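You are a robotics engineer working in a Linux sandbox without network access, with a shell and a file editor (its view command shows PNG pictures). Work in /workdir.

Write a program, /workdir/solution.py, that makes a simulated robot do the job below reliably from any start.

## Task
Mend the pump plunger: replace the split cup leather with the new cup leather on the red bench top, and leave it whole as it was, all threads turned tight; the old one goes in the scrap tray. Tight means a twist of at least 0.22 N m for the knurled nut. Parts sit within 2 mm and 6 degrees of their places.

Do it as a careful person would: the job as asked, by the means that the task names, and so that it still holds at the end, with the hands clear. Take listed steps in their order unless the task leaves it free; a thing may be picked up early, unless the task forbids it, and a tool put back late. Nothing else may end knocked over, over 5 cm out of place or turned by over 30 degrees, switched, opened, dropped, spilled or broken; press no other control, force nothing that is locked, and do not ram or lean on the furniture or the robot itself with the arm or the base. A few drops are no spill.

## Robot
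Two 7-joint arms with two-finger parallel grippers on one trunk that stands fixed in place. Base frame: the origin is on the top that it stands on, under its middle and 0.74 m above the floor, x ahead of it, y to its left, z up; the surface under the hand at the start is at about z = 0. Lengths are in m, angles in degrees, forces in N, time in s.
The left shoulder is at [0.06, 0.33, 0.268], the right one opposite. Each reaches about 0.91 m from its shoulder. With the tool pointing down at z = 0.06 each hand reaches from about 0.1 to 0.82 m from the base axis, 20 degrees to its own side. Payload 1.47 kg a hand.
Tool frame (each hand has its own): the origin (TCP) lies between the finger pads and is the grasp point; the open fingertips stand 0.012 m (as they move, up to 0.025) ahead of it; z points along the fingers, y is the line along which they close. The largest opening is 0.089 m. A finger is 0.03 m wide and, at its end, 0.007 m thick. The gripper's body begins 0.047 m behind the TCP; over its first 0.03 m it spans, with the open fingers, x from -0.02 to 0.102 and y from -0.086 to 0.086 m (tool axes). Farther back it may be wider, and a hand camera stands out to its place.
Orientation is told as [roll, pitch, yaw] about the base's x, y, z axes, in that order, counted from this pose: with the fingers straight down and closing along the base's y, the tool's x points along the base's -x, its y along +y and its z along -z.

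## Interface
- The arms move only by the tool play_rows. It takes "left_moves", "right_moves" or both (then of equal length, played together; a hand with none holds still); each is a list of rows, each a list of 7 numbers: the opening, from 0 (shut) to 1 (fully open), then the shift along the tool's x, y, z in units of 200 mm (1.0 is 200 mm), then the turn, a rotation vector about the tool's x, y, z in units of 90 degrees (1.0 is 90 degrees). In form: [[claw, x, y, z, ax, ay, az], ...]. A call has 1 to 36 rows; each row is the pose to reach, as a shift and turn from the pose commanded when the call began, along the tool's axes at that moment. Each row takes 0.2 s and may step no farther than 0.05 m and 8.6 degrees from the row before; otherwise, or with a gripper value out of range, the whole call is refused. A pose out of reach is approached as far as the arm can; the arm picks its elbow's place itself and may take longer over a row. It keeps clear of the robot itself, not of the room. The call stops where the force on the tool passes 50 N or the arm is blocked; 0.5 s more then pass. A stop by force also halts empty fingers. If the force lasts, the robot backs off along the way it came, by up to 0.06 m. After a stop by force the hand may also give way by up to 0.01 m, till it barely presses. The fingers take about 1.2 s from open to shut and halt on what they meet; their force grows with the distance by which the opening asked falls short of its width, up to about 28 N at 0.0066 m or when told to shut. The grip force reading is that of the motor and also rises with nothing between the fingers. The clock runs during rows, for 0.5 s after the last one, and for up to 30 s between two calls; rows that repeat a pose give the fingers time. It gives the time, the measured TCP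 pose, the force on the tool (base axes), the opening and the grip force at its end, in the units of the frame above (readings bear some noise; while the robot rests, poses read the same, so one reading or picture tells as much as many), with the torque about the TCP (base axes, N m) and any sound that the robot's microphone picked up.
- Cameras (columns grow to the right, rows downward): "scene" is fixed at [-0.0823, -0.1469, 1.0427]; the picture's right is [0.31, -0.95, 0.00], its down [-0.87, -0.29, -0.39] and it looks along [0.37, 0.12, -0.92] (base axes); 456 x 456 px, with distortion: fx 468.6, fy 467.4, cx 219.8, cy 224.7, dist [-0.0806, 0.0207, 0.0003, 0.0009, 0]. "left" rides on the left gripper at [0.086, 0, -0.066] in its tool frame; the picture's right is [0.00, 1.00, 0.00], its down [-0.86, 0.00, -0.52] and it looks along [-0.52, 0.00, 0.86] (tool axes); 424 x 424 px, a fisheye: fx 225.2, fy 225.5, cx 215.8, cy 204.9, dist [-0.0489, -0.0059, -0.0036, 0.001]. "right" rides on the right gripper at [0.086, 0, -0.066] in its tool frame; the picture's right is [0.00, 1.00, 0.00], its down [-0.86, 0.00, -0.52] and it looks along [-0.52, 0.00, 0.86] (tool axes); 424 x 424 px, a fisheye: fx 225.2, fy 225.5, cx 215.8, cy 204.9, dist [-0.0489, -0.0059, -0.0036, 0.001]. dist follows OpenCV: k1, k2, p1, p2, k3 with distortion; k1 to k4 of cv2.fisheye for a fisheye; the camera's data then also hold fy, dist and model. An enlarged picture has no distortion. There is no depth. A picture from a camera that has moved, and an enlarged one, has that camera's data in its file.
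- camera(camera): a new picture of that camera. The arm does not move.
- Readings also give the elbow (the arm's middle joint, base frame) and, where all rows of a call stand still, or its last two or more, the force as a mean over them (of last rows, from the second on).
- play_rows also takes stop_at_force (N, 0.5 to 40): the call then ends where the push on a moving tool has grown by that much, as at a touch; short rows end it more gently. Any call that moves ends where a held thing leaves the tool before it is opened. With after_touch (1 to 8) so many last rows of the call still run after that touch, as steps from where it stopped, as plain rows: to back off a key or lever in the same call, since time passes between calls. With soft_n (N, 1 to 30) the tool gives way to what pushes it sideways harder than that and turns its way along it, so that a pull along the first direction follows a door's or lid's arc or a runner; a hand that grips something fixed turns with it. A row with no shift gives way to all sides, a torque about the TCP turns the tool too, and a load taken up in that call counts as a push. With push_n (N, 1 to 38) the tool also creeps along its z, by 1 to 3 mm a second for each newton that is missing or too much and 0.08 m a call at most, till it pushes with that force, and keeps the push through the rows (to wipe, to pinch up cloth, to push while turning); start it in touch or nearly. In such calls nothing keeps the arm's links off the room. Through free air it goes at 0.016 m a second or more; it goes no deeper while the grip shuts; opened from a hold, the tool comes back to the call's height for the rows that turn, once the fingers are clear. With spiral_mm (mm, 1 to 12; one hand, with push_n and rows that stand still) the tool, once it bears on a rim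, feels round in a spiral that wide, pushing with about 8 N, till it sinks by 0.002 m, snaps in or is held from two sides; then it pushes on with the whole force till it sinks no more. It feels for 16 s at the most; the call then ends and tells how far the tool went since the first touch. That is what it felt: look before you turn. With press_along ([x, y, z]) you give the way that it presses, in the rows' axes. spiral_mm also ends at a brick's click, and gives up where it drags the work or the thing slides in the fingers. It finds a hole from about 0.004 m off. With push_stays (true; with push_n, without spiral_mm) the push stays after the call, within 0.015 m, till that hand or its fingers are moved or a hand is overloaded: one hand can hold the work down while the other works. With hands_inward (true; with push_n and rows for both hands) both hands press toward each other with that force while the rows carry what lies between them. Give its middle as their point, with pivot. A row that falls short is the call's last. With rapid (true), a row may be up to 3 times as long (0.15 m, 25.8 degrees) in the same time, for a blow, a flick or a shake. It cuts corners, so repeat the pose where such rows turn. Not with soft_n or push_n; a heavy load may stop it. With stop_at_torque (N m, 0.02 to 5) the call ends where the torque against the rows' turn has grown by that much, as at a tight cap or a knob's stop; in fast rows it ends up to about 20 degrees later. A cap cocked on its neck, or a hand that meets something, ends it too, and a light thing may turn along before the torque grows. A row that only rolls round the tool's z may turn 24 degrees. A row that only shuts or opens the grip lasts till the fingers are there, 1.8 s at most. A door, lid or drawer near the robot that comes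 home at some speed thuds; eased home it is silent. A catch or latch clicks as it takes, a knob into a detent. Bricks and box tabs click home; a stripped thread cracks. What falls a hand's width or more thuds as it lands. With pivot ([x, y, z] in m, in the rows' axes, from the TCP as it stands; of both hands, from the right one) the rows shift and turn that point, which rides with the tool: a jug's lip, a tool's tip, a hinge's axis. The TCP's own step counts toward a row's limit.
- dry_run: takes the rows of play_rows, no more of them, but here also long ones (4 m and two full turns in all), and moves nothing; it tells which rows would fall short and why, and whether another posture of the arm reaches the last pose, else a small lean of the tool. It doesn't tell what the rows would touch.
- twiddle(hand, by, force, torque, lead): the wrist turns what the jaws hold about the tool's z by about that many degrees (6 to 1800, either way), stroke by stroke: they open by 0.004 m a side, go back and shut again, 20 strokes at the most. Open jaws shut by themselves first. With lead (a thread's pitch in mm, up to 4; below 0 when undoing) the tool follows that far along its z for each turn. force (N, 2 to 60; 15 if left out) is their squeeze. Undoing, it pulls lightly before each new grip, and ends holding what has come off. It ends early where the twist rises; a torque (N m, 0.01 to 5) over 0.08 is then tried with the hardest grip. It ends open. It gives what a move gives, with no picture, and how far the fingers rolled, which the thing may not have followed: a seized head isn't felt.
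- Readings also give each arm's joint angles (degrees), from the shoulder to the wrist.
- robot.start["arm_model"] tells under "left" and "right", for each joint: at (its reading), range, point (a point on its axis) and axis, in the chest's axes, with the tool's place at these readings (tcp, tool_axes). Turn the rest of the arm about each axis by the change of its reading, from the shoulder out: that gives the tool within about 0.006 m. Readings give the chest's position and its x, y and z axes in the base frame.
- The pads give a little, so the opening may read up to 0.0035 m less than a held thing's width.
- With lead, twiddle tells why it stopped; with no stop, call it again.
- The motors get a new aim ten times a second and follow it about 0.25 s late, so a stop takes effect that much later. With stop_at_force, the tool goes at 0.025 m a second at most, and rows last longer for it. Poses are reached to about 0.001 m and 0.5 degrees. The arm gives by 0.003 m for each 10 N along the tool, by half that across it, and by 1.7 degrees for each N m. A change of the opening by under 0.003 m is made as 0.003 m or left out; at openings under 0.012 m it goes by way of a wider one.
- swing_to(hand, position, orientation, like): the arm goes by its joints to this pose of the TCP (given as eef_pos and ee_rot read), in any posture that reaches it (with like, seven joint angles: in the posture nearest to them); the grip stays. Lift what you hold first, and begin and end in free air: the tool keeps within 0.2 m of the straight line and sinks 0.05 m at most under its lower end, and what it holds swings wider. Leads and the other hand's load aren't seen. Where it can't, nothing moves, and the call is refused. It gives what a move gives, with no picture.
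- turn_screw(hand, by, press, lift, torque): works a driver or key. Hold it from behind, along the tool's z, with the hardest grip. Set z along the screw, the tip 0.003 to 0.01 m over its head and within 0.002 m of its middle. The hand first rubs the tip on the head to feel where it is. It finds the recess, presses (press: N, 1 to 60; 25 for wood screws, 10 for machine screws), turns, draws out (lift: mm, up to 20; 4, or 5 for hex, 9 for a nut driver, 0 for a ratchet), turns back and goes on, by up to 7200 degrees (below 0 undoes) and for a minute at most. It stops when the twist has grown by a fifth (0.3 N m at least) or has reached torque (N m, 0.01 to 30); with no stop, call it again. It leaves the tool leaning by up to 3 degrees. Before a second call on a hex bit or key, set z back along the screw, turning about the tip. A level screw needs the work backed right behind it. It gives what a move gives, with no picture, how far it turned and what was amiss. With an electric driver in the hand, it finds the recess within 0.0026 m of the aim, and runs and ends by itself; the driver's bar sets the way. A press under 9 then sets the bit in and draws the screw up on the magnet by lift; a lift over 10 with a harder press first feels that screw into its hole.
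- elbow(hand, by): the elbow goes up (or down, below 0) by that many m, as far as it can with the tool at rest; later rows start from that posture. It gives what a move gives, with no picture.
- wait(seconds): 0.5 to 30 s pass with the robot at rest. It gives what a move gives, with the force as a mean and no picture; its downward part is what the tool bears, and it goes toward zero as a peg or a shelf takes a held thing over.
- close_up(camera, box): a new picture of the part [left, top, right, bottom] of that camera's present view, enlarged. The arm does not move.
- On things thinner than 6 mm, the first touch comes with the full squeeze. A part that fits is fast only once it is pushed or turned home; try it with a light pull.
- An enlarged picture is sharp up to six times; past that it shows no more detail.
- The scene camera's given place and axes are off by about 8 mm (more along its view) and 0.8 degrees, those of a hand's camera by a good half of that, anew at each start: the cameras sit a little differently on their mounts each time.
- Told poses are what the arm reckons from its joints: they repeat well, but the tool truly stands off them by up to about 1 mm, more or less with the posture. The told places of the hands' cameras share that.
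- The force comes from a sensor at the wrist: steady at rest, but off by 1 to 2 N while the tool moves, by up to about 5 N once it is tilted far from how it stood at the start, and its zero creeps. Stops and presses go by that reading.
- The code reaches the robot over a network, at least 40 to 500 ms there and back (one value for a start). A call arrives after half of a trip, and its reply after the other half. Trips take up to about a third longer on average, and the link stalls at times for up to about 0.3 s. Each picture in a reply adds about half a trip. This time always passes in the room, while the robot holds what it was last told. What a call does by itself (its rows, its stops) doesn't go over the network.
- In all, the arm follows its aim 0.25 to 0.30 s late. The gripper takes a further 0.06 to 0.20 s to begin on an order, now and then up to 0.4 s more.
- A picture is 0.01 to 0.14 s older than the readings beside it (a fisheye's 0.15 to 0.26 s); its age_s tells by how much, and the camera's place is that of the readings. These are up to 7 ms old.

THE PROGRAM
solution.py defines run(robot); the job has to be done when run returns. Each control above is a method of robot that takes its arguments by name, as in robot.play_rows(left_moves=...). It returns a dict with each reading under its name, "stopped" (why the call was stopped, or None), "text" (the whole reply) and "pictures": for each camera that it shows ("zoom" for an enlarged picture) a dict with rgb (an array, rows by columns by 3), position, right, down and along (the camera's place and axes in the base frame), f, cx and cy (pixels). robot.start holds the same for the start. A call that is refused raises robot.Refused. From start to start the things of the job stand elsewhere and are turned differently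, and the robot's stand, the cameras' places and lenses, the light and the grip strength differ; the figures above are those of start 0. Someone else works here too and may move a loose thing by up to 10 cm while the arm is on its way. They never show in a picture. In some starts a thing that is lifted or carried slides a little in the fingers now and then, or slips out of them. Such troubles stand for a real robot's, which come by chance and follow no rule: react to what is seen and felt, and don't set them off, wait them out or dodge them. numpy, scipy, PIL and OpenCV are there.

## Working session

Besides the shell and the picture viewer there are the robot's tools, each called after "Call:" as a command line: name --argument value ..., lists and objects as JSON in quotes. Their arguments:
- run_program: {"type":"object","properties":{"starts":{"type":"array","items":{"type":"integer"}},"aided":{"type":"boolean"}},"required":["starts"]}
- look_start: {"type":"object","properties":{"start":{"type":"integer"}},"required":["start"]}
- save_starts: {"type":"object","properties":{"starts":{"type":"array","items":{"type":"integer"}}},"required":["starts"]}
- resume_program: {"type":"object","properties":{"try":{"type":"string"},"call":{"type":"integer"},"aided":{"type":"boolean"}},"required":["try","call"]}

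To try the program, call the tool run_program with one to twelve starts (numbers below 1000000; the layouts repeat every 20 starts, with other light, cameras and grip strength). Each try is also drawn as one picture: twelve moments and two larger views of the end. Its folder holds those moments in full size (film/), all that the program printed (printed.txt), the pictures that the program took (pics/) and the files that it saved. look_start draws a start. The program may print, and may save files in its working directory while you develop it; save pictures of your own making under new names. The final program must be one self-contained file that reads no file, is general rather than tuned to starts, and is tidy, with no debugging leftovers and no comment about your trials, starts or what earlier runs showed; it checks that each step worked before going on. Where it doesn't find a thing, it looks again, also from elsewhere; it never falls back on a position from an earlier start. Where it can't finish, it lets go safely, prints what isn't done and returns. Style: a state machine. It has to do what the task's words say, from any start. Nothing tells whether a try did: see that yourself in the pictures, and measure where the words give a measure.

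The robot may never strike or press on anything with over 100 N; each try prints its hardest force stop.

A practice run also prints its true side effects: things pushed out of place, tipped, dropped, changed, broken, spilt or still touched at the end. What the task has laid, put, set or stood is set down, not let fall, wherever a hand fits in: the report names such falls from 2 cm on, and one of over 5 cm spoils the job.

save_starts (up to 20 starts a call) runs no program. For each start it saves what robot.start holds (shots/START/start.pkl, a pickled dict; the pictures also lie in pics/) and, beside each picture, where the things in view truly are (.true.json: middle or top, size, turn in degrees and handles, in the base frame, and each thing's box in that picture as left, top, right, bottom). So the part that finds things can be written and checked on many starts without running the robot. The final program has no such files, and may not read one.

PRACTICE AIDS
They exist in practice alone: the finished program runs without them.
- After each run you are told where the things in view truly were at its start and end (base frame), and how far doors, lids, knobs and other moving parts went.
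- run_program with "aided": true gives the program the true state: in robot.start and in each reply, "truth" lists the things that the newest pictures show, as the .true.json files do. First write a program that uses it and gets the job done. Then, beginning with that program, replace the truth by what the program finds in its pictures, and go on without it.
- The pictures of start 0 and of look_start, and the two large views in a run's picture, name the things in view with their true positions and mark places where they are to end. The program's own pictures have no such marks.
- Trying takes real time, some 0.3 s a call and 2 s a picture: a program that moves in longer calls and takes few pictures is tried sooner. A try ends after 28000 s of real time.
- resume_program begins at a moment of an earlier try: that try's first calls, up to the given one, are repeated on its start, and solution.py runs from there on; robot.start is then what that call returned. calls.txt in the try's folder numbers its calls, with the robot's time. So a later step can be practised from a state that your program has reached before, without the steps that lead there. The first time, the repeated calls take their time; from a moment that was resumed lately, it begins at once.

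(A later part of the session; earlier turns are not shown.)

```bash
cd /workdir && cat src/b_arm.py
```

```text
# ---------------------------------------------------------------- the hand and the room it needs

FULL_OPENING, FINGER_WIDTH = 0.0887, 0.03
HOVER = 0.055                       # the hand stops so far short of a grip, and goes on by touch
OVER_PLUNGER, HIGH = 0.2, 0.38      # heights that are clear of the plunger, and of everything on the bench
SHOULDER_HEIGHT, ARM_LENGTH = 0.268, 0.645
WRIST_BACK, WRIST_ASIDE = 0.247, 0.076  # from the TCP to the joint where the forearm ends


def tool_axes(roll_pitch_yaw):
    return Rotation.from_euler("xyz", roll_pitch_yaw, degrees=True).as_matrix() @ np.diag([-1.0, 1.0, -1.0])


def fingertip(opening):
    """How far the fingertips stand ahead of the TCP; they swing forward as they shut."""
    return np.sqrt(0.055 ** 2 - (0.0355 - (FULL_OPENING - opening) / 2) ** 2) - 0.030


@dataclass(frozen=True)
class Pose:
    """A pose of the TCP. The yaw is not wrapped; a lean about the closing line raises the camera."""
    place: np.ndarray
    yaw: float
    lean: float = 0.0
    roll: float = 0.0

    @property
    def angles(self):
        return np.array([self.yaw, self.lean, self.roll], float)

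    @cached_property
    def axes(self):
        return tool_axes(self.angles[::-1])

    def at_height(self, height):
        return replace(self, place=np.r_[self.place[:2], height])

    def raised(self, rise, turn=0.0):
        return replace(self, place=self.place + rise * UP, yaw=self.yaw + turn)

    def shifted(self, shift):
        """Moved along its own axes."""
        return replace(self, place=self.place + self.axes @ shift)

    @property
    def hover(self):
        return self.shifted((0, 0, -HOVER))

    def path_to(self, goal, step, turn):
        shift, change = goal.place - self.place, goal.angles - self.angles
        count = int(np.ceil(max(np.linalg.norm(shift) / step, np.linalg.norm(change) / turn, 1e-6)))
        return [Pose(self.place + share * shift, *(self.angles + share * change))
                for share in np.arange(1, count + 1) / count]


def hand_shape(opening):
    """Points on the fingers and a little outside the body, the camera and the wrist, in the tool frame."""
    fingers = [(x, side * (opening / 2 + outward), z)
               for z, thickness in ((fingertip(opening), 0.007), (0, 0.012), (-0.02, 0.022), (-0.04, 0.04))
               for x, side, outward in product((-0.015, 0, 0.015), (-1, 1), (0, thickness))]
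    body = product((-0.026, 0, 0.02), np.linspace(-0.092, 0.092, 11), (-0.041,))
    camera = product(np.linspace(0.04, 0.11, 5), np.linspace(-0.05, 0.05, 7), (-0.041, -0.1))
    wrist = [(*0.052 * direction(angle), z) for angle in range(0, 360, 20) for z in (-0.071, -0.11, -0.15, -0.23)]
    return np.array([*fingers, *body, *camera, *wrist])


@dataclass(frozen=True)
class Solid:
    """An upright block on a rounded rectangle. Its front may lean back by so much for each m of height."""
    middle: np.ndarray
    height: float
    radius: float = 0.0
    size: tuple = (0.0, 0.0)
    yaw: float = 0.0
    lean: float = 0.0
    bottom: float = -1.0

    def gap(self, points):
        cos, sin = direction(self.yaw)
        x, y, z = np.moveaxis(points - np.r_[self.middle[:2], 0], -1, 0)
        u, v = x * cos + y * sin, y * cos - x * sin
        along = np.maximum(u - self.size[0] / 2, (self.lean * z - u - self.size[0] / 2) / np.hypot(1, self.lean))
        across = abs(v) - self.size[1] / 2
        flat = np.hypot(np.maximum(along, 0), np.maximum(across, 0)) + np.minimum(np.maximum(along, across), 0)
        return np.max([flat - self.radius, z - self.height, self.bottom - z], axis=0)


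def clearance(solids, points):
    return np.min([solid.gap(points) for solid in solids], axis=0)


def room_at(poses, shape, solids):
    """For each pose, how far the shape that the tool carries is from the nearest solid."""
    return clearance(solids, np.array([pose.place + shape @ pose.axes.T for pose in poses])).min(1)


# ---------------------------------------------------------------- an arm

class Dropped(Exception):
    """What the hand held has left it."""


class Blocked(Exception):
    """The arm met something, or has no way to its goal."""


class Stuck(Exception):
    """The job cannot be finished."""


class Arm:
    """Moves one arm between poses. Rows count from the commanded pose, so that is kept track of."""

    def __init__(self, robot, hand):
        self.robot, self.hand = robot, hand
        self.side = 1 if hand == "left" else -1
        self.reply = robot.start
        self.shoulder = np.array(robot.start["arm_model"][hand]["point"][0][:2])
        self.opening = FULL_OPENING
        self.holding = None         # the gap between the fingers, while they hold something
        self.in_hand = None         # how that lies, in the tool frame
        self.mount, self.bench_hue = np.zeros(6), None
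        self.pose = self.commanded_place = self.commanded_axes = None
        self.take_measured_pose(self.yaw_at(self.place(), 0))
        self.first_view = View(robot.start["pictures"][hand], self.place(), self.axes(), self.mount, np.zeros(2))

    def read(self, name):
        return np.array(self.reply[f"{self.hand}_{name}"])

    def place(self):
        return self.read("eef_pos")

    def axes(self):
        return tool_axes(self.read("ee_rot"))

    def reach_to(self, place):
        return distance(place, self.shoulder)

    def reaches(self, pose):
        """Whether the pose is neither too far from the shoulder nor too close to it."""
        wrist = pose.shifted((0, 0, -WRIST_BACK)).place
        *across, along = (wrist - np.r_[self.shoulder, SHOULDER_HEIGHT]) @ pose.axes
        return self.reach_to(wrist) > 0.172 and np.hypot(np.hypot(*across) - WRIST_ASIDE, along) < ARM_LENGTH

    def awkwardness(self, place):
        """A cost for working at this place, at the end of the reach or close to either shoulder."""
        reach, from_other = self.reach_to(place), distance(place, self.shoulder * (1, -1))
        return (2 * max(2 * (0.28 - reach), reach - 0.52, 0) + (0 if 0.175 < reach < 0.68 else 0.5)
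                + 6 * max(0.27 - from_other, 0))

    def yaw_at(self, place, twist):
        """The yaw at this place with the wrist so far from its middle, where the camera points outward."""
        return bearing(place[:2] - self.shoulder) + 180 + twist

    def twist_of(self, pose):
        return pose.yaw - self.yaw_at(pose.place, 0)

    def take_pose(self, pose):
        self.pose, self.commanded_place, self.commanded_axes = pose, pose.place, pose.axes

    def take_measured_pose(self, rough_yaw):
        yaw, *leans = self.read("ee_rot")[::-1]
        leans = [lean if abs(lean) > 4 else 0 for lean in leans]
        self.take_pose(Pose(self.place(), rough_yaw + wrap(yaw - rough_yaw), *leans))
        self.commanded_axes = self.axes()

    def rows(self, path):
        axes = self.commanded_axes
        return [[*(pose.place - self.commanded_place) @ axes / 0.2,
                 *Rotation.from_matrix(axes.T @ pose.axes).as_rotvec(degrees=True) / 90] for pose in path]

    def moves(self, rows):
        return {f"{self.hand}_moves": [[self.opening / FULL_OPENING, *map(float, row)] for row in rows]}

    def play(self, rows, path, **guards):
        """Plays the rows that lead along this path. False if a guard ended them."""
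        self.reply = self.robot.play_rows(**self.moves(rows), **guards)
        stopped, short = self.reply["stopped"], "out of reach" in self.reply["text"]
        guarded = bool(stopped) and "asked" in stopped
        if stopped or short:
            nearest = min(path, key=lambda pose: np.linalg.norm(pose.place - self.place())
                          + MM * abs(wrap(pose.yaw - self.read("ee_rot")[2])))
            self.take_measured_pose(nearest.yaw)
            if guarded and "as far along" in stopped:
                self.take_pose(nearest.at_height(self.place()[2]))
        self.check_load()
        if (stopped or short) and not guarded:
            raise Blocked(stopped or "a pose is out of reach")
        return not guarded

    def follow(self, path, **guards):
        """Moves through the poses, one to a row. False if a guard ended the move."""
        for first in range(0, len(path), 36):
            piece = path[first:first + 36]
            if not self.play(self.rows(piece), piece, **guards):
                return False
            self.take_pose(piece[-1])
        return True

    def go(self, goal, step=0.03, turn=8, rest=0, **guards):
        return self.follow(self.pose.path_to(goal, step, turn) + [goal] * rest, **guards)

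    def rise(self):
        """Lifts the hand over everything on the bench, and draws it in as far as that takes."""
        low, high = (self.pose.at_height(max(height, self.pose.place[2])) for height in (OVER_PLUNGER, HIGH))
        while not self.reaches(high) and self.reach_to(high.place) > 0.4:
            high = replace(high, place=high.place + 0.02 * unit(np.r_[self.shoulder - high.place[:2], 0]))
        self.follow(self.pose.path_to(low, 0.03, 8) + low.path_to(high, 0.03, 8))

    def roll(self, angle, rest=0, **guards):
        """Only rolls the upright tool, which may be done in longer rows."""
        path = self.pose.path_to(self.pose.raised(0, angle), 1, 23) + [self.pose.raised(0, angle)] * rest
        if not self.play([[0, 0, 0, 0, 0, (self.pose.yaw - pose.yaw) / 90] for pose in path], path, **guards):
            return False
        self.pose = path[-1]
        self.commanded_axes = self.commanded_axes @ Rotation.from_euler("z", -angle, degrees=True).as_matrix()
        return True

    def trim(self):
        """In free air: lets the next move make up a part of what the tool is off."""
        off = Rotation.from_matrix(self.commanded_axes.T @ self.axes()).as_rotvec()
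        self.commanded_axes = self.commanded_axes @ Rotation.from_rotvec(0.3 * off).as_matrix()
        self.commanded_place = self.commanded_place + 0.3 * (self.place() - self.commanded_place)

    def check_load(self):
        if self.holding and ("left the tool" in self.reply["text"] or self.read("finger_gap") < self.holding - 6 * MM):
            self.holding = None
            raise Dropped

    def can_follow(self, poses):
        for step, turn in ((0.05, 15), (0.1, 45)):
            path = [pose for a, b in zip([self.pose, *poses], poses) for pose in a.path_to(b, step, turn)]
            if len(path) <= 36:
                break
        return "fall short" not in self.robot.dry_run(**self.moves(self.rows(path)))["text"]

    def swing(self, goal):
        """Goes by the joints, ending with the elbow up. A rolled tool is to point across at the other arm."""
        joints = [-self.side * bearing(goal.place[:2] - self.shoulder), -30, 0, 125, 0, 85,
                  self.side * self.twist_of(goal)]
        if goal.roll:
            joints = [10, -40, 5, 165, 105, 77, -45 - goal.lean]
        self.reply = self.robot.swing_to(hand=self.hand, position=goal.place.tolist(), like=np.array(joints).tolist(),
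                                         orientation=wrap(goal.angles[::-1]).tolist())
        if self.reply["stopped"]:
            self.take_measured_pose(self.yaw_at(self.place(), 0))
        else:
            self.take_pose(goal)
        self.check_load()
        if self.reply["stopped"]:
            raise Blocked(self.reply["stopped"])

    def keep_elbow_up(self):
        if abs(self.read("joint angles")[2]) > 30:
            self.reply = self.robot.elbow(hand=self.hand, by=0.3)
            self.check_load()

    def open(self, opening):
        opening = min(opening, FULL_OPENING)
        if opening != self.opening:
            self.opening, self.holding = opening, None
            self.reply = self.robot.play_rows(**self.moves([[0] * 6]))

    def shut_on(self, width):
        """Shuts the fingers; true if they now hold something of this width."""
        self.open(0.0)
        if -5 * MM < self.read("finger_gap") - width < 3 * MM:
            self.holding = float(self.read("finger_gap"))
        return bool(self.holding)

    def view_of(self, picture):
        view = View(picture, self.place(), self.axes(), self.mount, self.bench_hue)
        self.bench_hue = view.bench_hue
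        return view

    def picture(self):
        return self.view_of(self.robot.camera(camera=self.hand)["pictures"][self.hand])

    def close_up(self, places, radius):
        """An enlarged picture that shows so much round each of the places."""
        first = self.first_view
        corners = np.array([place + radius * np.r_[direction(angle), rise]
                            for place in places for angle in range(0, 360, 45) for rise in (-0.25, 0.25)])
        pixels = first.project(first.tcp + (corners - self.place()) @ self.axes() @ first.tool_axes.T)
        half = int(np.clip(np.ptp(pixels, axis=0).max() / 2 + 4, 36, 150))
        middle = np.clip((pixels.min(0) + pixels.max(0)) / 2, half, len(first.picture["rgb"]) - 1 - half).astype(int)
        reply = self.robot.close_up(camera=self.hand, box=np.r_[middle - half, middle + half].tolist())
        return self.view_of(reply["pictures"]["zoom"])
```

```bash
cd /workdir && sed -n 1,460p src/c_job.py
```

```text
# ---------------------------------------------------------------- the bench

# The plunger from the bottom up: each part and the height of its foot.
STACK = ((LEATHER, 0.056), (SPACER, 0.072), (LEATHER, 0.086), (FOLLOWER, 0.102), (WASHER, 0.117), (NUT, 0.121))
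SLIDE = 0.01                        # a part may slide so far in the fingers
WIDE, NARROW = 16 * MM, 11 * MM     # the fingers open by so much more than a part's width


@dataclass(eq=False)
class Part:
    kind: Kind
    seat: float             # the height of its foot on the rod
    lie: Lie = None         # how it lies off the rod, or where it was last seen
    by_faces: bool = False  # it is gripped by its faces, to get it away from what it has rolled against
    spots: tuple = ()       # where it has been parked

    @property
    def width(self):
        return self.kind.height if self.by_faces else 2 * self.kind.radius

    @property
    def flat_on_bench(self):
        return self.lie.tilt == 0 and self.lie.middle[2] == self.kind.height / 2

    @property
    def rod_grip(self):
        """The height of the TCP over its foot when it is gripped on the rod."""
        return fingertip(self.width) + (-1.5 if self.kind is WASHER else 2.5) * MM


class Bench:
    """What is known to stand on the bench, and where that leaves room for the hands."""

    def __init__(self, rod, tray, leaflet, shoulders):
        self.rod, self.tray, self.leaflet, self.shoulders = rod, tray, leaflet, shoulders
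        self.back = tray[1] - 90    # the bearing away from the front edge
        self.stack = [Part(kind, seat) for kind, seat in STACK]
        self.loose = []             # parts that lie at known places

    def sure_area(self):
        """A rectangle that is bench top throughout, since it only spans things that stand on the bench."""
        foot, yaw = self.leaflet
        ends = [foot + side * LEAFLET_WIDTH / 2 * direction(yaw + 90) for side in (-1, 1)]
        axes = np.array([direction(self.back), direction(self.back + 90)])
        things = np.array([self.rod, self.tray[0], *ends, *self.shoulders]) @ axes.T
        return Solid((things.min(0) + things.max(0)) / 2 @ axes, 1, 0, np.ptp(things, axis=0), self.back)

    def tray_block(self):
        middle, yaw = self.tray
        return Solid(middle, TRAY_HEIGHT + 0.02, 0, TRAY_SIZE, yaw)

    def surroundings(self):
        """The mast with its foot and bracket, the leaflet and the room behind that."""
        mast, (foot, yaw) = np.zeros(2), self.leaflet
        middle = foot + direction(yaw) * LEAFLET_DEPTH / 2
        behind = self.rod + direction(self.back) * ((middle - self.rod) @ direction(self.back) + 0.62)
        return [Solid(mast, 1, 0.04), Solid(mast, 0.072, 0.053), Solid(mast, 0.105, 0.075, bottom=0.072),
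                Solid(middle, LEAFLET_HEIGHT, 0.003, (LEAFLET_DEPTH, LEAFLET_WIDTH), yaw, LEAFLET_LEAN),
                Solid(behind, 2, 0, (1, 4), self.back)]

    def fixtures(self, arm):
        """What this arm's hand keeps away from: the surroundings and the bases of both arms."""
        bases = [Solid(place, 0.35, 0.11 if arm.reach_to(place) else 0.065) for place in self.shoulders]
        return self.surroundings() + bases

    def workpieces(self):
        """The plunger in its vise on its board, and the walls of the tray."""
        top = self.stack[-1].seat + self.stack[-1].kind.height if self.stack else 0.06
        middle, yaw = self.tray
        length, width = TRAY_SIZE
        walls = [Solid(middle + direction(yaw + turn) * across / 2, TRAY_HEIGHT, 0.002, (0, along), yaw + turn)
                 for turn, across, along in zip((0, 90, 180, 270), (length, width) * 2, (width, length) * 2)]
        return [Solid(self.rod, ROD_TOP, ROD_RADIUS), Solid(self.rod, top, LEATHER.radius),
                Solid(self.rod, 0.05, 0, (0.08, 0.07), self.back), Solid(self.rod, 0.014, 0, (0.1, 0.15), self.back),
                *walls]

    def lying(self, but=None):
        return [Solid(part.lie.middle, part.lie.middle[2] + part.kind.half_height(part.lie.axis), part.kind.radius)
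                for part in self.loose if part is not but]

    def solids(self, arm, but=None):
        return [*self.fixtures(arm), *self.workpieces(), *self.lying(but)]

    def in_tray(self, lie):
        return self.tray_block().gap(lie.middle) < -0.015

    def could_be(self, part, lie):
        """Whether the part could lie so: on something, outside the fixtures and not where its like is."""
        kind = part.kind
        lowest = lie.middle[2] - kind.half_height(lie.axis)
        alike = [other.lie.middle for other in self.loose if other is not part and other.kind.hue == kind.hue]
        alike += [other.kind.standing(self.rod, other.seat).middle for other in self.stack if other.kind is kind]
        return (-8 * MM < lowest < (ROD_TOP + 5 * MM if distance(lie.middle, self.rod) < 0.06 else 0.035)
                and clearance(self.surroundings(), lie.middle) > 0 and lie.middle[0] > -0.05
                and all(distance(lie.middle, shoulder) > 0.085 for shoulder in self.shoulders)
                and all(np.linalg.norm(lie.middle - middle) > 0.025 for middle in alike))

    def in_sight(self, view, points):
        """For each point: whether it is over free bench, and not hidden behind the plunger."""
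        free = clearance(self.surroundings() + self.lying(), points * (1, 1, 0)) > 5 * MM
        for height in (0.07, 0.1, 0.13):
            share = (height - points[..., 2:]) / (view.position[2] - points[..., 2:])
            sight = points + share * (view.position - points)
            free &= np.linalg.norm(sight[..., :2] - self.rod, axis=-1) > 0.03
        return free

    def free_spots(self, part, giver, taker):
        """Places for the part on the bench ahead, best first: near the rod, easy for both arms, with room for the
        taker's upright hand, apart from other things and not where it has been parked before."""
        solids, fixtures, hand = self.solids(taker), self.fixtures(taker), hand_shape(part.width + WIDE)

        def cost(spot):
            upright = [Pose(spot + 0.025 * UP, taker.yaw_at(spot, twist)) for twist in range(-120, 121, 15)]
            room = np.minimum(np.sort(room_at(upright, hand, solids))[-4:], 0.015).mean()
            return (distance(spot, self.rod) + sum(arm.awkwardness(spot) for arm in {giver, taker})
                    + 40 * (0.015 - room) + 2 * max(0.12 - clearance(fixtures, spot), 0)
                    + sum(10 * max(0.09 - distance(spot, other.lie.middle), 0) for other in self.loose)
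                    + sum(distance(spot, old) < 0.03 for old in part.spots))

        spots = Plan((0.36, self.rod[1]), (0.28, 0.4), 0.02).points(0).reshape(-1, 3)
        taken = [replace(solid, height=1, bottom=-1) for solid in (*self.solids(giver), self.tray_block())]
        return sorted(spots[(clearance(taken, spots) > 0.045) & (self.sure_area().gap(spots) < -0.02)], key=cost)

    def ranked(self, arm, options, opening, margin, but=None):
        """Of pairs of a pose and a cost, the poses in which the hand has room, best first."""
        options = [(pose, cost + (arm.twist_of(pose) / 90) ** 2) for pose, cost in options if arm.reaches(pose)]
        if not options:
            return []
        poses, costs = zip(*options)
        room = room_at(poses, hand_shape(opening), self.solids(arm, but))
        costs = costs + 0.03 / np.clip(room, 2 * MM, 0.03) + np.maximum(2 - room / MM, 0)
        return [poses[k] for k in np.argsort(costs) if room[k] > margin]

    def grips(self, arm, part, opening, misses):
        """Poses for gripping a loose part, best first; those like the misses come late."""
        lie, kind = part.lie, part.kind
        floor = max(lie.middle[2] - kind.half_height(lie.axis) - 2 * MM, 0)
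        depth = lie.middle[2] - floor - (0.3 if kind is WASHER else 2.5) * MM
        options = []
        for twist, lean in product(range(-160, 161, 10), (0, 15, -15, 28, -28, 40)):
            centred = Pose(lie.middle, arm.yaw_at(lie.middle, twist), lean)
            _, across, along = abs(lie.axis @ centred.axes)
            square = across > 0.985 if part.by_faces else across < 0.1
            cos, sin = direction(lean)
            for offset in np.array([0, 6, -6, 12, -12]) * MM:
                beyond = min((depth - offset * sin - FINGER_WIDTH / 2 * abs(sin)) / cos, 10.5 * MM)
                if square and beyond + along * kind.height / 2 > min(0.5 * kind.height, 9 * MM):
                    cost = (5 * (lean != 0) + abs(lean) / 10 + abs(offset) / (2 * MM)
                            + sum(10 * (abs(wrap(centred.yaw - miss.yaw)) < 25) for miss in misses))
                    options.append((centred.shifted((-offset, 0, beyond - fingertip(part.width))), cost))
        return self.ranked(arm, options, opening, -5 * MM, but=part)

    def lays(self, arm, part, spot, opening, margin):
        """Poses for setting the held part down at the spot as level as may be, best first."""
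        held = arm.in_hand
        slant = 0 if part.by_faces else (bearing((-held.axis[2], held.axis[0])) + 60) % 180 - 60
        level = float(np.clip(slant, -28, 55)) if abs(slant) > 4 else 0.0
        options = []
        for twist, lean in product(range(-120, 121, 10), (level, level - 15, level + 15)):
            pose = Pose(spot, arm.yaw_at(spot, twist), lean).shifted(-held.middle)
            pose = pose.raised(part.kind.half_height(pose.axes @ held.axis))
            tips = pose.shifted((-np.sign(lean) * FINGER_WIDTH / 2, 0, fingertip(part.width))).place[2]
            if -28 <= lean <= 55 and abs(slant - lean) < 45:
                options.append((pose.raised(max(spot[2] - tips, 0)), 10 * (lean != level)))
        return self.ranked(arm, options, opening, margin)

    def route(self, arm, part, goal):
        """Corners of the lowest clear way to the goal: up, across and down; None if there is none."""
        start, solids = arm.pose, self.solids(arm)
        shape = hand_shape(part.width if arm.holding else arm.opening)
        if arm.holding:
            foot = arm.in_hand.middle + (0, 0, part.kind.half_height(arm.in_hand.axis) + SLIDE)
            rim = [foot + part.kind.radius * np.r_[direction(angle), 0] for angle in range(0, 360, 30)]
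            shape = np.vstack([shape, rim, foot])
        if room_at([goal], shape, solids)[0] < 2 * MM:
            return None
        lowest = max(start.place[2], goal.place[2])
        for height in sorted({max(lowest, level) for level in (0, 0.1, 0.13, 0.17, 0.18, 0.19, 0.21, 0.26, 0.33)}):
            over_rod = np.r_[self.rod, height]
            for via in ([], [Pose(over_rod, arm.yaw_at(self.rod, 0))], [replace(start, place=over_rod)]):
                corners = [start.at_height(height), *via, goal.at_height(height)]
                across = [pose for a, b in zip(corners, corners[1:]) for pose in a.path_to(b, 0.015, 10)]
                ends = min(room_at([corners[0], corners[-1]], shape, solids).min() - MM, 0.012)
                if room_at(across, shape, solids).min() > max(ends, 3 * MM) and all(map(arm.reaches, across)):
                    return [*corners, goal]
        return None


# ---------------------------------------------------------------- the job

PITCH, THREAD_LENGTH = 2 * MM, 8 * MM
STROKE = 100                # the wrist turns the nut from so far on one side of its middle to the other
TIGHT = 0.36                # N m, well over the 0.22 asked for
LOWEST_OVER_ROD = 0.0855    # any lower, and the palm meets the rod
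GOOD_MATCH, FAIR_MATCH, SURE_MATCH = 0.5, 0.65, 0.72


class State(Enum):
    SURVEY = auto()
    CALIBRATE = auto()
    DECIDE = auto()
    UNSCREW = auto()
    LIFT_OFF = auto()
    PARK = auto()
    SCRAP = auto()
    SEARCH = auto()
    FETCH = auto()
    TURN_OVER = auto()
    FIT = auto()
    START_THREAD = auto()
    TIGHTEN = auto()
    INSPECT = auto()
    RECOVER = auto()
    DONE = auto()


class Mender:
    """The state machine. Each state is the method of its name, and returns the next state."""

    def __init__(self, robot):
        self.robot = robot
        self.arms = [Arm(robot, "left"), Arm(robot, "right")]
        self.worker = None      # the arm that works at the rod
        self.scrapper = None    # the arm that is to put the split leather in the tray
        self.arm = None         # the arm that is out over the bench; the other one is folded away
        self.bench = None
        self.rod_yaw = None     # the middle of the wrist's strokes at the rod
        self.goal = []          # the stack as it is to be
        self.new, self.split = Part(LEATHER, 0), None
        self.part = None        # the part that is being handled
        self.misses = []        # grips that have failed on it
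        self.nut_rise = 0.0
        self.scrapped = self.tight = False
        self.visits = {}

    def run(self, state=State.SURVEY):
        try:
            while state is not State.DONE:
                state = self.step(state)
            print("The plunger is mended.")
        except Stuck as reason:
            self.let_go()
            print(f"Stopped: {reason}. Not done: {', '.join(self.undone())}.")

    def step(self, state):
        visit = (state, self.part)
        self.visits[visit] = self.visits.get(visit, 0) + 1
        if self.visits[visit] > {State.SURVEY: 3, State.DECIDE: 40}.get(state, 12):
            raise Stuck(f"the step {state.name} keeps failing")
        try:
            return getattr(self, state.name.lower())()
        except Dropped:
            print(f"The {self.part.kind.name} left the fingers.")
            self.part.lie = self.part.kind.standing(self.arm.place())
            return State.RECOVER if self.part in self.bench.stack else State.SEARCH
        except (Blocked, self.robot.Refused) as reason:
            print(f"{state.name} was hindered: {reason}")
            return State.RECOVER

    # ------------------------------------------------------------ states

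    def survey(self):
        """Finds the plunger, the tray, the leaflet and the new leather, and chooses the working arm."""
        for arm in self.arms:
            arm.rise()
        for x, y in ((0.25, 0.17), (0.32, 0.14), (0.24, 0.28)):
            for arm in sorted(self.arms, key=lambda arm: arm.side * arm.pose.place[1]):
                arm.swing(lookout(arm, x, y))
            views = [arm.picture() for arm in self.arms]
            rod, tray = find_plunger(views), find_tray(views)
            leaflet = tray and find_leaflet(views, tray[1] - 90)
            if rod is not None and leaflet:
                break
        else:
            raise Stuck("the plunger, the tray or the leaflet is not to be seen")
        self.bench = Bench(rod, tray, leaflet, [arm.shoulder for arm in self.arms])
        any(self.spot_level(arm, view, self.new, GOOD_MATCH) for arm, view in zip(self.arms, views))
        places = [rod, rod, tray[0], *(part.lie.middle for part in self.bench.loose)]
        self.worker = self.scrapper = min(self.arms, key=lambda arm: sum(map(arm.awkwardness, places)))
        self.arm = self.other(self.worker)
        self.fold(self.worker)
        return State.CALIBRATE

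    def calibrate(self):
        """Learns where the rod is and how each camera sits, and which leather is the split one."""
        self.calibrate_camera()
        self.use(self.worker)
        if not self.calibrate_camera():
            return State.SURVEY
        self.tell_leathers_apart()
        return State.DECIDE

    def decide(self):
        stack = self.bench.stack
        if stack != self.goal[:len(stack)]:
            self.part = stack[-1]
            return State.UNSCREW if self.part.kind is NUT else State.LIFT_OFF
        if not self.scrapped:
            self.part = self.split
        elif stack != self.goal:
            self.part = self.goal[len(stack)]
        else:
            self.part = stack[-1]
            return State.INSPECT if self.tight else State.TIGHTEN
        return State.FETCH if self.part in self.bench.loose else State.SEARCH

    def unscrew(self):
        """Turns the nut off under a light pull, so that it stays in the fingers when the thread ends."""
        arm = self.use(self.worker)
        self.tight = False
        self.come_to_nut(-STROKE)
        for _ in range(14):
            self.grip_nut(-STROKE)
            rise = PITCH * 2 * STROKE / 360
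            arm.go(arm.pose.raised(rise + 0.5 * MM))
            arm.roll(2 * STROKE)
            self.nut_rise = min(self.nut_rise + rise, THREAD_LENGTH)
            if self.nut_rise == THREAD_LENGTH and not self.thread_holds():
                self.bench.stack.pop()
                return self.draw_off()
            arm.open(self.part.width + WIDE)
        raise Stuck("the nut does not come off")

    def lift_off(self):
        """Takes the top part off the rod."""
        arm, part = self.use(self.worker), self.part
        grip = self.over_rod(max(part.seat + part.rod_grip, LOWEST_OVER_ROD))
        arm.open(part.width + WIDE)
        self.travel(grip.at_height(0.17))
        if not (arm.go(grip, stop_at_force=8) and arm.shut_on(part.width)):
            return State.RECOVER
        self.bench.stack.pop()
        arm.in_hand = part.kind.standing(self.bench.rod, part.seat).seen_from(grip)
        return self.draw_off()

    def park(self):
        """Sets the held part down on a free piece of the bench."""
        arm, part, bench = self.arm, self.part, self.bench
        for spot in bench.free_spots(part, arm, self.scrapper if part is self.split else self.worker):
            stance = self.first_in_reach(bench.lays(arm, part, spot, part.width + WIDE, 6 * MM)[:4])
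            if stance is None:
                continue
            part.spots += (spot,)
            if self.set_down(stance, WIDE):
                bench.loose.append(part)
                return State.DECIDE
            bench.loose.append(Part(SPACER, 0, SPACER.standing(spot)))
            return State.PARK
        raise Stuck(f"there is no free place for the {part.kind.name}")

    def scrap(self):
        """Sets the split leather down in the tray, and looks whether it lies there."""
        arm, part, bench = self.arm, self.part, self.bench
        floor = np.r_[bench.tray[0], TRAY_FLOOR]
        stance = self.first_in_reach(bench.lays(arm, part, floor, part.width + NARROW, 2 * MM)[:16])
        if stance is None:
            self.scrapper = self.other(arm)
            return State.PARK
        self.set_down(stance, NARROW)
        for twist in (arm.twist_of(stance), 0, 90, -90):
            tray = self.look_from(floor, twist, 0) and find_tray([arm.picture()], floor[:2], (0.22, 0.22))
            if tray:
                bench.tray = tray
                break
        else:
            raise Stuck("the tray is not to be seen")
        if arm.holding:
            return State.SCRAP
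        lie, match = fit_level(self.close_up([part.lie.middle], part.kind.radius + 15 * MM), part.kind, part.lie, 14)
        self.scrapped = match > GOOD_MATCH and bench.in_tray(lie)
        return State.DECIDE

    def search(self):
        """Looks for a part that is not where it was thought to be, from one place after another."""
        part, bench = self.part, self.bench
        if part in bench.loose:
            bench.loose.remove(part)
        self.back_out()
        self.arm.open(FULL_OPENING)
        part.by_faces = False
        last_seen = bench.rod if part.lie is None else part.lie.middle[:2]
        if distance(last_seen, bench.rod) < 0.04 and self.is_seated():
            bench.stack.append(part)
            self.nut_rise = THREAD_LENGTH
            return State.UNSCREW if part.kind is NUT else State.LIFT_OFF
        looks = [(last_seen, twist) for twist in np.roll((0, 100, -100), self.visits[State.SEARCH, part] - 1)]
        looks += [(last_seen + 0.17 * direction(angle), 0) for angle in range(30, 360, 60)]
        for arm in (self.arm, self.other(self.arm)):
            self.use(arm).open(FULL_OPENING)
            for site, twist in looks:
                if self.look_from(site, twist, 0.08):
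                    view = arm.picture()
                    if self.spot_level(arm, view, part, SURE_MATCH) or self.spot_fallen(view, site):
                        return State.DECIDE if part.flat_on_bench else State.FETCH
        raise Stuck(f"the {part.kind.name} is not to be found")

    def fetch(self):
        """Picks the part up from where it lies, after a last look at it."""
        part, stance = self.part, self.choose_grip()
        if stance is None:
            if part is not self.split or not self.bench.in_tray(part.lie):
                raise Stuck(f"no hand can get at the {part.kind.name}")
            self.scrapped = True
            return State.DECIDE
        arm, thought = self.arm, part.lie
        self.travel(stance.hover, rest=2)
        if not self.look_again():
            self.misses.append(stance)
            return State.SEARCH
        shift = part.lie.middle - thought.middle
        if abs(part.lie.axis @ thought.axis) < 0.985 or np.linalg.norm(shift) > 8 * MM:
            return State.FETCH
        stance = replace(stance, place=stance.place + shift)
        self.misses.append(stance)
        arm.follow([stance.hover, *stance.hover.path_to(stance, 0.03, 8)], stop_at_force=6)
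        if arm.pose.place[2] > stance.place[2] + 5 * MM or not arm.shut_on(part.width):
            return State.SEARCH
        self.bench.loose.remove(part)
        arm.in_hand = part.lie.seen_from(arm.pose)
        if not arm.go(arm.pose.hover if stance.lean else arm.pose.raised(0.02), rest=1, stop_at_force=15):
            return State.SEARCH
        self.misses = []
        if part.by_faces:
            return State.PARK
        if part is self.split:
            return State.SCRAP if arm is self.scrapper else State.PARK
        if arm.in_hand.axis[2] > 0.95:
            return State.TURN_OVER
        return State.FIT if arm is self.worker and part.flat_on_bench and not stance.lean else State.PARK

    def turn_over(self):
        """Passes a part that is upside down to the other hand, which takes it from the far side."""
        part, giver, taker = self.part, self.arm, self.other(self.arm)
        meeting = np.array([0.28, -0.1 * direction(self.bench.back)[1], 0.3])
        give = Pose(meeting, 180, 45, giver.side * 90).shifted(-giver.in_hand.middle)
        take = Pose(meeting, 180, -45, taker.side * 90).shifted((0, 0, 8 * MM - fingertip(part.width)))
        self.travel(ready(giver))
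        try:
            giver.swing(give)
            taker.open(part.width + WIDE)
            taker.swing(take.shifted((0, 0, -0.07)))
            if taker.go(take, stop_at_force=8) and taker.shut_on(part.width):
                taker.in_hand = giver.in_hand.carried_to(give).seen_from(take)
                self.arm = taker
        finally:
            idle = self.other(self.arm)
            idle.open(part.width + WIDE)
            if idle.pose.roll:
                idle.go(idle.pose.shifted((0, 0, -0.07)))
                self.fold(idle)
            self.arm.swing(ready(self.arm))
        return State.PARK

    def fit(self):
        """Measures how the part is held, brings it over the rod and feels it down to its seat."""
        arm, part = self.arm, self.part
        nudge = np.zeros(3)
        for angle in (0, 180, 90, 270, 45, 225, 135, 315):
```

```bash
cd /workdir && sed -n 460,900p src/c_job.py
```

```text
        for angle in (0, 180, 90, 270, 45, 225, 135, 315):
            square = self.measure_held()
            if not self.on_rod():
                if not square:
                    break
                self.travel(self.bore_at(ROD_TOP + part.kind.bore_foot + SLIDE + 7 * MM))
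            if part.kind is NUT:
                return State.START_THREAD
            if self.slide_down(nudge):
                arm.open(part.width + WIDE)
                arm.go(arm.pose.at_height(0.17))
                part.lie = part.kind.standing(self.bench.rod, part.seat)
                if not self.is_seated():
                    return State.SEARCH
                self.bench.stack.append(part)
                return State.DECIDE
            arm.go(arm.pose.raised(3 * MM), rest=2)
            nudge = np.r_[0.8 * MM * direction(self.rod_yaw + angle), 0]
        return self.draw_off()

    def start_thread(self):
        """Sets the nut on the end of the thread and turns it until the thread holds it."""
        arm, nut = self.arm, self.part
        start = self.bore_at(nut.seat + THREAD_LENGTH)
        arm.follow(arm.pose.path_to(start.raised(4 * MM), 3 * MM, 8)
                   + start.raised(4 * MM).path_to(start.raised(-2.5 * MM), 0.6 * MM, 8), stop_at_force=3)
        if -2.4 * MM < arm.pose.place[2] - start.place[2] < 1.2 * MM:
            arm.go(arm.pose.raised(-0.5 * MM))
            self.nut_rise = THREAD_LENGTH
            if self.turn_nut(8, 0.2) and self.thread_holds():
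                arm.open(nut.width + WIDE)
                self.bench.stack.append(nut)
                return State.TIGHTEN
        self.draw_off()
        arm.go(arm.pose.raised(SLIDE + 5 * MM), rest=2)
        return State.FIT if self.visits[State.START_THREAD, nut] % 3 else State.PARK

    def tighten(self):
        """Runs the nut down, and turns it on in small steps until the twist is reached."""
        arm = self.use(self.worker)
        self.come_to_nut(STROKE)
        for _ in range(16):
            self.grip_nut(STROKE)
            while self.stroke_left() > 5 and not self.tight:
                self.tight = not self.turn_nut(23 if self.nut_rise > PITCH else 5, 0.15) and self.wrench()
            arm.open(self.part.width + WIDE)
            if self.tight:
                return State.INSPECT
        raise Stuck("the nut does not get tight")

    def inspect(self):
        """Checks by the height of the nut that all parts are home, and takes the hand away."""
        arm = self.use(self.worker)
        rise, match = self.measure_on_rod(0, 9)
        if match < GOOD_MATCH or rise > 1.5 * MM:
            self.tight = False
            self.nut_rise = float(np.clip(rise, 0, THREAD_LENGTH))
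            return State.TIGHTEN
        self.travel(arm.pose.at_height(0.3))
        return State.DONE

    def recover(self):
        """Backs out after a move that did not end as it should."""
        if not self.goal:
            return State.SURVEY
        if self.arm.holding and self.part not in self.bench.stack:
            return self.draw_off()
        self.back_out()
        return State.SEARCH if self.part in self.bench.loose else State.DECIDE

    # ------------------------------------------------------------ looking

    def close_up(self, places, radius):
        view = self.arm.close_up(places, radius)
        view.rod = self.bench.rod
        return view

    def calibrate_camera(self):
        """Looks at the nut from all round. False if that does not give the camera's mount."""
        arm, bench = self.arm, self.bench
        self.rod_yaw = self.roomy_yaw()
        arm.open(FULL_OPENING)
        sightings, error = [], np.inf
        for twist, ahead, aside, height in ((0, 0, 0, 0.215), (-90, 0, 0, 0.17), (0, 0, 0, 0.17), (90, 0, 0, 0.17),
                                            (0, 0, 0.04, 0.19), (0, 0, -0.04, 0.19), (0, -0.05, 0, 0.19)):
            vantage = self.over_rod(height, twist).shifted((ahead, aside, 0))
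            if not self.can_get_to(vantage):
                continue
            self.travel(vantage, rest=2)
            view = arm.close_up([np.r_[bench.rod, NUT_TOP]], NUT.radius + 14 * MM)
            expected = NUT.standing(bench.rod, NUT_TOP - NUT.height)
            lie, match = fit_level(view, NUT, expected, 16, depth=6 if sightings else 27)
            if match > GOOD_MATCH:
                sightings.append((view, nearest_edges(view, NUT.edges(view, lie), lie.numbers, 2)))
                arm.mount, bench.rod, error = calibrate(sightings, bench.rod)
        if len(sightings) < 5 or error > 2:
            arm.mount = np.zeros(6)
            return False
        return True

    def tell_leathers_apart(self):
        """The split leather has lost the colour of the sound one. The new one is to take its place."""
        rod, stack = self.bench.rod, self.bench.stack
        self.travel(self.over_rod(0.17).shifted((0.025, 0, 0)), rest=1)
        view = self.arm.picture()
        facing = bearing(view.position[:2] - rod)

        def redness(leather):
            wall = np.array([[np.r_[rod + LEATHER.radius * direction(facing + angle), leather.seat + height]
                              for angle in range(-40, 41, 10)] for height in (5 * MM, 8 * MM)])
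            return np.median(view.hues(wall).sum(-1))

        self.split = min((part for part in stack if part.kind is LEATHER), key=redness)
        self.split.kind, self.new.seat = SPLIT, self.split.seat
        self.goal = [self.new if part is self.split else part for part in stack]

    def look_from(self, site, twist, back):
        """Takes the camera to where it looks down on the site from so far back. False if it cannot."""
        arm = self.arm
        yaw = arm.yaw_at(site, twist)
        for height, offset in product((OVER_PLUNGER, 0.3), dict.fromkeys((back, 0, -0.08))):
            outward = site[:2] - offset * direction(yaw) - arm.shoulder
            place = arm.shoulder + unit(outward) * np.clip(np.linalg.norm(outward), 0.19, 0.64)
            vantage = Pose(np.r_[place, height], yaw)
            if self.can_get_to(vantage):
                self.travel(vantage, rest=2)
                return True
        return False

    def candidates(self, view, kind):
        return loose_candidates(view, kind, lambda points: self.bench.in_sight(view, points))

    def spot_level(self, arm, view, part, least_match):
        """Looks closely at what may be the part lying flat on the bench, and notes how it lies if it is."""
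        kind = part.kind
        for place in self.candidates(view, kind):
            upright = kind.standing(place)
            close = arm.close_up([upright.middle], kind.radius + 15 * MM)
            lie, match = best_of(fit_level(close, kind, lie, 12) for lie in (upright, upright.turned_over()))
            if match > least_match and self.is_likely(close, part, lie, match):
                part.lie = kind.settled(lie)
                self.bench.loose.append(part)
                return True
        return False

    def spot_fallen(self, view, site):
        """Looks for the part lying in any way, and checks what it finds from another side."""
        arm, kind, bench = self.arm, self.part.kind, self.bench
        looks = [(place, (0.008, 0.03), kind.radius + 0.02) for place in self.candidates(view, kind)]
        looks.append((site, (0.008, 0.03), 0.085))
        if distance(site, bench.rod) < 0.12:
            looks.append((bench.rod, np.arange(0.055, 0.15, 0.015), 0.045))
        guesses = []
        for place, heights, radius in looks:
            places = [np.r_[place, height] for height in heights]
            close = self.close_up(places, radius)
            fits = [fit_loose(close, kind, lie, 1) for lie in sweep(close, kind, places)]
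            guesses += [fit for fit in fits if self.is_likely(close, self.part, *fit)]
        guesses, twist = unlike(guesses, 3), arm.twist_of(arm.pose)
        for other in (twist + 80, twist - 80):
            if guesses and abs(other) < 130 and self.look_from(guesses[0][0].middle, other, 0.04):
                lie, match = best_of(self.check_guess(*guess) for guess in guesses)
                if match > FAIR_MATCH:
                    self.part.lie = kind.settled(lie)
                    bench.loose.append(self.part)
                    return True
        return False

    def check_guess(self, lie, first_match):
        """Measures what was seen from elsewhere again. Gives its lie and the mean of both matches."""
        view = self.close_up([lie.middle], self.part.kind.radius + 12 * MM)
        lie, match = fit_loose(view, self.part.kind, lie, 8)
        return lie, self.is_likely(view, self.part, lie, match) * (first_match + match) / 2

    def is_likely(self, view, part, lie, match):
        return match > GOOD_MATCH and self.bench.could_be(part, lie) and colour_match(view, part.kind, lie) > 0.5

    def look_again(self):
        """Measures the loose part from close by, and which way up it is. False if it is not there."""
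        part, kind = self.part, self.part.kind
        view = self.close_up([part.lie.middle], kind.radius + 12 * MM)
        fit = fit_level if part.flat_on_bench else fit_loose
        lie, match = best_of(fit(view, kind, lie, 12) for lie in (part.lie, part.lie.turned_over()))
        if not self.is_likely(view, part, lie, match):
            return False
        part.lie = kind.settled(lie)
        return True

    def measure_on_rod(self, rise, depth):
        """Looks for the part so far over its seat, give or take the depth in mm: its rise and the match."""
        arm, part = self.use(self.worker), self.part
        over = self.over_rod(0.17 if arm.pose.place[2] < 0.19 else OVER_PLUNGER)
        self.travel(replace(over, yaw=arm.pose.yaw) if distance(arm.pose.place, over.place) < 0.01 else over, rest=2)
        expected = part.kind.standing(self.bench.rod, part.seat + rise)
        view = self.close_up([expected.middle], part.kind.radius + 8 * MM)
        lie, match = fit_level(view, part.kind, expected, 3, depth)
        return lie.middle[2] - part.kind.height / 2 - part.seat, match

    def is_seated(self):
        """Whether the part lies on the stack; the nut, on the end of its thread."""
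        expected = THREAD_LENGTH if self.part.kind is NUT else 0
        rise, match = self.measure_on_rod(expected, 3)
        return match > GOOD_MATCH and abs(rise - expected) < 2.5 * MM

    def measure_held(self):
        """Finds where the part sits in the fingers. False if it is not held squarely."""
        arm, kind = self.arm, self.part.kind
        tool = Pose(arm.place(), *arm.read("ee_rot")[::-1])
        expected = arm.in_hand.carried_to(tool)
        lie, match = fit_held(self.close_up([expected.middle], kind.radius + 8 * MM), kind, expected)
        if match > GOOD_MATCH:
            arm.in_hand = lie.seen_from(tool)
        return match > GOOD_MATCH and lie.tilt < 2.5

    # ------------------------------------------------------------ at the rod

    def roomy_yaw(self):
        """A yaw, near the wrist's middle, from which it can make its strokes clear of the fixtures."""
        arm, rod = self.arm, self.bench.rod

        def room(twist):
            strokes = [Pose(np.r_[rod, 0.145], arm.yaw_at(rod, twist + turn))
                       for turn in range(-STROKE - 30, STROKE + 1, 10)]
            return min(room_at(strokes, hand_shape(0.06), self.bench.fixtures(arm)).min(), 0.025)

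        return arm.yaw_at(rod, max((0, 20, -20, 40, -40, 60, -60), key=room))

    def over_rod(self, height, twist=0):
        return Pose(np.r_[self.bench.rod, height], self.rod_yaw + twist)

    def bore_at(self, height):
        """The pose at which the held part is in line with the rod, its bore beginning at this height."""
        held, kind = self.arm.in_hand, self.part.kind
        bore = held.middle + held.axis * (kind.bore_foot - kind.height / 2)
        return self.over_rod(height, STROKE if kind is NUT else 0).shifted(-bore)

    def on_rod(self):
        """Whether the rod is in the bore of the held part."""
        entry = self.bore_at(ROD_TOP).place
        return distance(self.arm.pose.place, entry) < 0.015 and self.arm.pose.place[2] < entry[2]

    def draw_off(self):
        """Lifts the held part until it is about to leave the rod."""
        arm = self.arm
        if self.on_rod() and not arm.go(arm.pose.at_height(self.bore_at(ROD_TOP).place[2]), stop_at_force=15):
            raise Blocked(f"the {self.part.kind.name} binds on the rod")
        return State.SCRAP if self.part is self.split and arm is self.scrapper else State.PARK

    def slide_down(self, nudge):
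        """Lowers the held part, slowly where it may touch. True if it got to its seat."""
        arm, part = self.arm, self.part
        entry = self.bore_at(ROD_TOP)
        top, seat = entry.place[2], self.bore_at(part.seat + part.kind.bore_foot).place[2]
        path = [replace(entry, place=entry.place + nudge).at_height(arm.pose.place[2])]
        for height, step in ((top + 2 * MM, 3), (top - 4 * MM, 1), (seat + 2 * MM, 2), (seat - 2 * MM, 1)):
            height = max(height, LOWEST_OVER_ROD)
            if height < path[-1].place[2]:
                path += path[-1].path_to(path[-1].at_height(height), step * MM, 8)
        arm.follow(path, stop_at_force=4)
        return arm.pose.place[2] < max(seat, LOWEST_OVER_ROD) + 3 * MM

    def nut_grip(self):
        return self.part.seat + self.nut_rise + self.part.rod_grip

    def come_to_nut(self, twist):
        arm = self.arm
        if distance(arm.pose.place, self.bench.rod) > 3 * MM or arm.pose.place[2] > self.nut_grip() + 5 * MM:
            arm.open(self.part.width + WIDE)
            self.travel(self.over_rod(0.18, twist))
            if not arm.go(self.over_rod(self.nut_grip(), twist), stop_at_force=8):
                raise Blocked("the fingers do not pass the nut")

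    def grip_nut(self, twist):
        """Takes a new hold of the nut."""
        arm, nut = self.arm, self.part
        grip = self.over_rod(self.nut_grip(), twist)
        arm.go(replace(grip, yaw=arm.pose.yaw))
        if abs(grip.yaw - arm.pose.yaw) > 1:
            arm.roll(grip.yaw - arm.pose.yaw)
        arm.trim()
        if not arm.shut_on(nut.width):
            raise Blocked("the nut is not between the fingers")
        arm.in_hand = NUT.standing(self.bench.rod, nut.seat + self.nut_rise).seen_from(grip)

    def stroke_left(self):
        return self.arm.pose.yaw - self.rod_yaw + STROKE

    def turn_nut(self, pace, torque):
        """Turns the held nut down its thread to the end of the stroke. False if the torque ended that."""
        arm, begin, angle = self.arm, self.arm.pose, -self.stroke_left()
        if pace > 8:
            arm.go(begin.raised(PITCH * angle / 720))
            free = arm.roll(angle, stop_at_torque=torque)
        else:
            nut, count = begin.shifted(arm.in_hand.middle), int(np.ceil(abs(angle) / pace))
            free = arm.follow([nut.raised(PITCH * turn / 360, turn).shifted(-arm.in_hand.middle)
                               for turn in np.linspace(0, angle, count + 1)[1:]], stop_at_torque=torque)
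        self.nut_rise = max(self.nut_rise + PITCH * (arm.pose.yaw - begin.yaw) / 360, 0)
        return free

    def thread_holds(self):
        """Tries the held nut with a light pull."""
        return not self.arm.go(self.arm.pose.raised(6 * MM), step=MM, stop_at_force=6)

    def wrench(self):
        """Turns the seated nut on by small steps. True once it has stood the twist."""
        arm, twists, stood = self.arm, [0, 0], 0
        while self.stroke_left() > -30 and len(twists) < 40 and stood < TIGHT:
            arm.roll(-2, rest=3)
            twists.append(arm.read("moment")[2])
            stood = max(stood, np.mean(twists[-3:]))
        return stood > 0.8 * TIGHT

    # ------------------------------------------------------------ on the bench

    def choose_grip(self):
        """Brings out an arm that can grip the part, and gives the pose; None if neither can."""
        part = self.part
        first = self.scrapper if part is self.split else self.worker
        ways = (True, False) if len(self.misses) % 2 else (False, True)
        for by_faces, arm in product(ways, (first, self.other(first))):
            part.by_faces = by_faces
            grips = self.bench.grips(arm, part, part.width + NARROW, self.misses)
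            if grips:
                self.use(arm).open(part.width + NARROW)
                stance = self.first_in_reach(grips[:10] + grips[10::8][:20])
                if stance is not None:
                    return stance
        return None

    def set_down(self, stance, spare):
        """Lowers the held part until it touches, and lets go. False if it meets something too early."""
        arm, part = self.arm, self.part
        self.travel(stance.hover)
        near = stance.raised(SLIDE)
        path = arm.pose.path_to(near, 5 * MM, 8) + near.path_to(stance.raised(-5 * MM), 1.5 * MM, 8)
        arm.follow(path, stop_at_force=4)
        down = arm.pose.place[2] < near.place[2] + MM
        if down:
            arm.open(part.width + spare)
            part.lie = lie = arm.in_hand.carried_to(stance)
            if not part.by_faces:
                floor = TRAY_FLOOR if self.bench.in_tray(lie) else 0
                part.lie = Lie(part.kind.standing(lie.middle, floor).middle, np.sign(lie.axis[2]) * UP)
        arm.go(stance.hover)
        return down

    # ------------------------------------------------------------ getting about

    def can_get_to(self, goal, *onward):
        corners = self.bench.route(self.arm, self.part, goal)
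        return corners is not None and self.arm.can_follow([*corners, *onward])

    def first_in_reach(self, stances):
        return next((stance for stance in stances if self.can_get_to(stance.hover, stance)), None)

    def travel(self, goal, rest=0):
        arm, corners = self.arm, self.bench.route(self.arm, self.part, goal)
        if corners is None:
            raise Blocked("there is no clear way")
        path = [arm.pose]
        for corner in corners:
            if np.linalg.norm(corner.place - path[-1].place) > 0.1 * MM or not np.allclose(corner.axes, path[-1].axes):
                path += [*path[-1].path_to(corner, 0.03, 8), corner]
        arm.follow(path[1:] + [goal] * max(rest - 1, len(path) == 1))
        arm.keep_elbow_up()
        arm.trim()

    def back_out(self):
        """Lets go, and lifts the hand over the height of the plunger."""
        arm = self.arm
        if self.part is not None:
            arm.open(max(arm.opening, self.part.width + NARROW))
        if arm.pose.lean and arm.pose.place[2] < HOVER:
            arm.go(arm.pose.hover, stop_at_force=20)
        if arm.pose.place[2] < OVER_PLUNGER:
            arm.go(arm.pose.at_height(OVER_PLUNGER), stop_at_force=20)

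    def other(self, arm):
        return next(other for other in self.arms if other is not arm)

    def fold(self, arm):
        """Puts an arm out of the other's way, and not toward the room behind the bench."""
        if not arm.pose.roll:
            arm.rise()
        outward, reach = (0, 0.2) if arm.side * self.bench.back > 20 else (40, 0.25)
        place = np.r_[arm.shoulder + reach * direction(arm.side * outward), 0.44]
        arm.swing(Pose(place, arm.yaw_at(place, arm.side * 120)))

    def use(self, arm):
        if arm is not self.arm:
            self.fold(self.arm)
            self.arm = arm
            arm.swing(ready(arm, HIGH))
        return arm

    # ------------------------------------------------------------ giving up

    def let_go(self):
        """Sets down what the hand holds, where it can, and lifts the hand clear."""
        arm = self.arm
        try:
            if arm is not None:
                if arm.holding and self.part not in self.bench.stack:
                    arm.go(arm.pose.at_height(0.01), step=3 * MM, stop_at_force=4)
                self.back_out()
        except (Dropped, Blocked, self.robot.Refused):
            print("The hand could not be taken clear.")

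    def undone(self):
        steps = (("the split leather is not in the tray", self.scrapped),
                 ("the plunger is not put together with the new leather", self.goal and self.bench.stack == self.goal),
                 ("the nut is not known to be tight", self.tight))
        return [text for text, done in steps if not done] or ["the last look at the plunger"]


def lookout(arm, x, y):
    """A pose from which the camera overlooks the bench."""
    return Pose(np.array([x, arm.side * y, HIGH]), 0 if arm.side > 0 else 360)


def ready(arm, height=0.3):
    """An easy pose, well over the bench."""
    place = np.array([0.25, arm.side * 0.14, height])
    return Pose(place, arm.yaw_at(place, 0))


def run(robot):
    Mender(robot).run()
```

```bash
cd /workdir && cat lg.sh st.sh; ls runs | tail -15; grep -n "hindered" runs/03[0-2]_*/printed.txt
```

```text
#!/bin/bash
# lg.sh RUN FROM TO  (call numbers)
awk -v a=$2 -v b=$3 '{ if ($1 ~ /^[0-9]+$/) n=$1; if (n>=a && n<=b) print }' /workdir/runs/$1/log.txt | sed 's/ j\[[^]]*\]//; s/, /,/g; s/  */ /g' | cut -c1-${4:-190}
#!/bin/bash
# compact state sequence
for r in "$@"; do echo -n "${r##*start}: "; awk '/^DROP/{printf "\n   %s",$0; next} /^GIVEUP/{printf " GIVEUP"} /^(SEARCH|FETCH|TURN_OVER|PARK|RECOVER|SCRAP|FIT|LIFT_OFF|START_THREAD) /{printf " %s%s", substr($1,1,3),$NF}' $r/log.txt | sed 's/ rel / /; s/T (\[/T[/; s/, /,/g; s/knurled //; s/fibre //; s/iron //; s/cup //; s/brass //' ; echo; done
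031_start3293
031_start3316
031_start3339
032_start41002
032_start41023
032_start41049
032_start41071
032_start41094
032_start41115
032_start41137
032_start41158
032_start41160
032_start41186
032_start41207
032_start41236
runs/030_start2016/printed.txt:1:FETCH was hindered: a pose is out of reach
runs/032_start41137/printed.txt:1:SCRAP was hindered: a pose is out of reach
runs/032_start41236/printed.txt:1:FIT was hindered: a pose is out of reach
```

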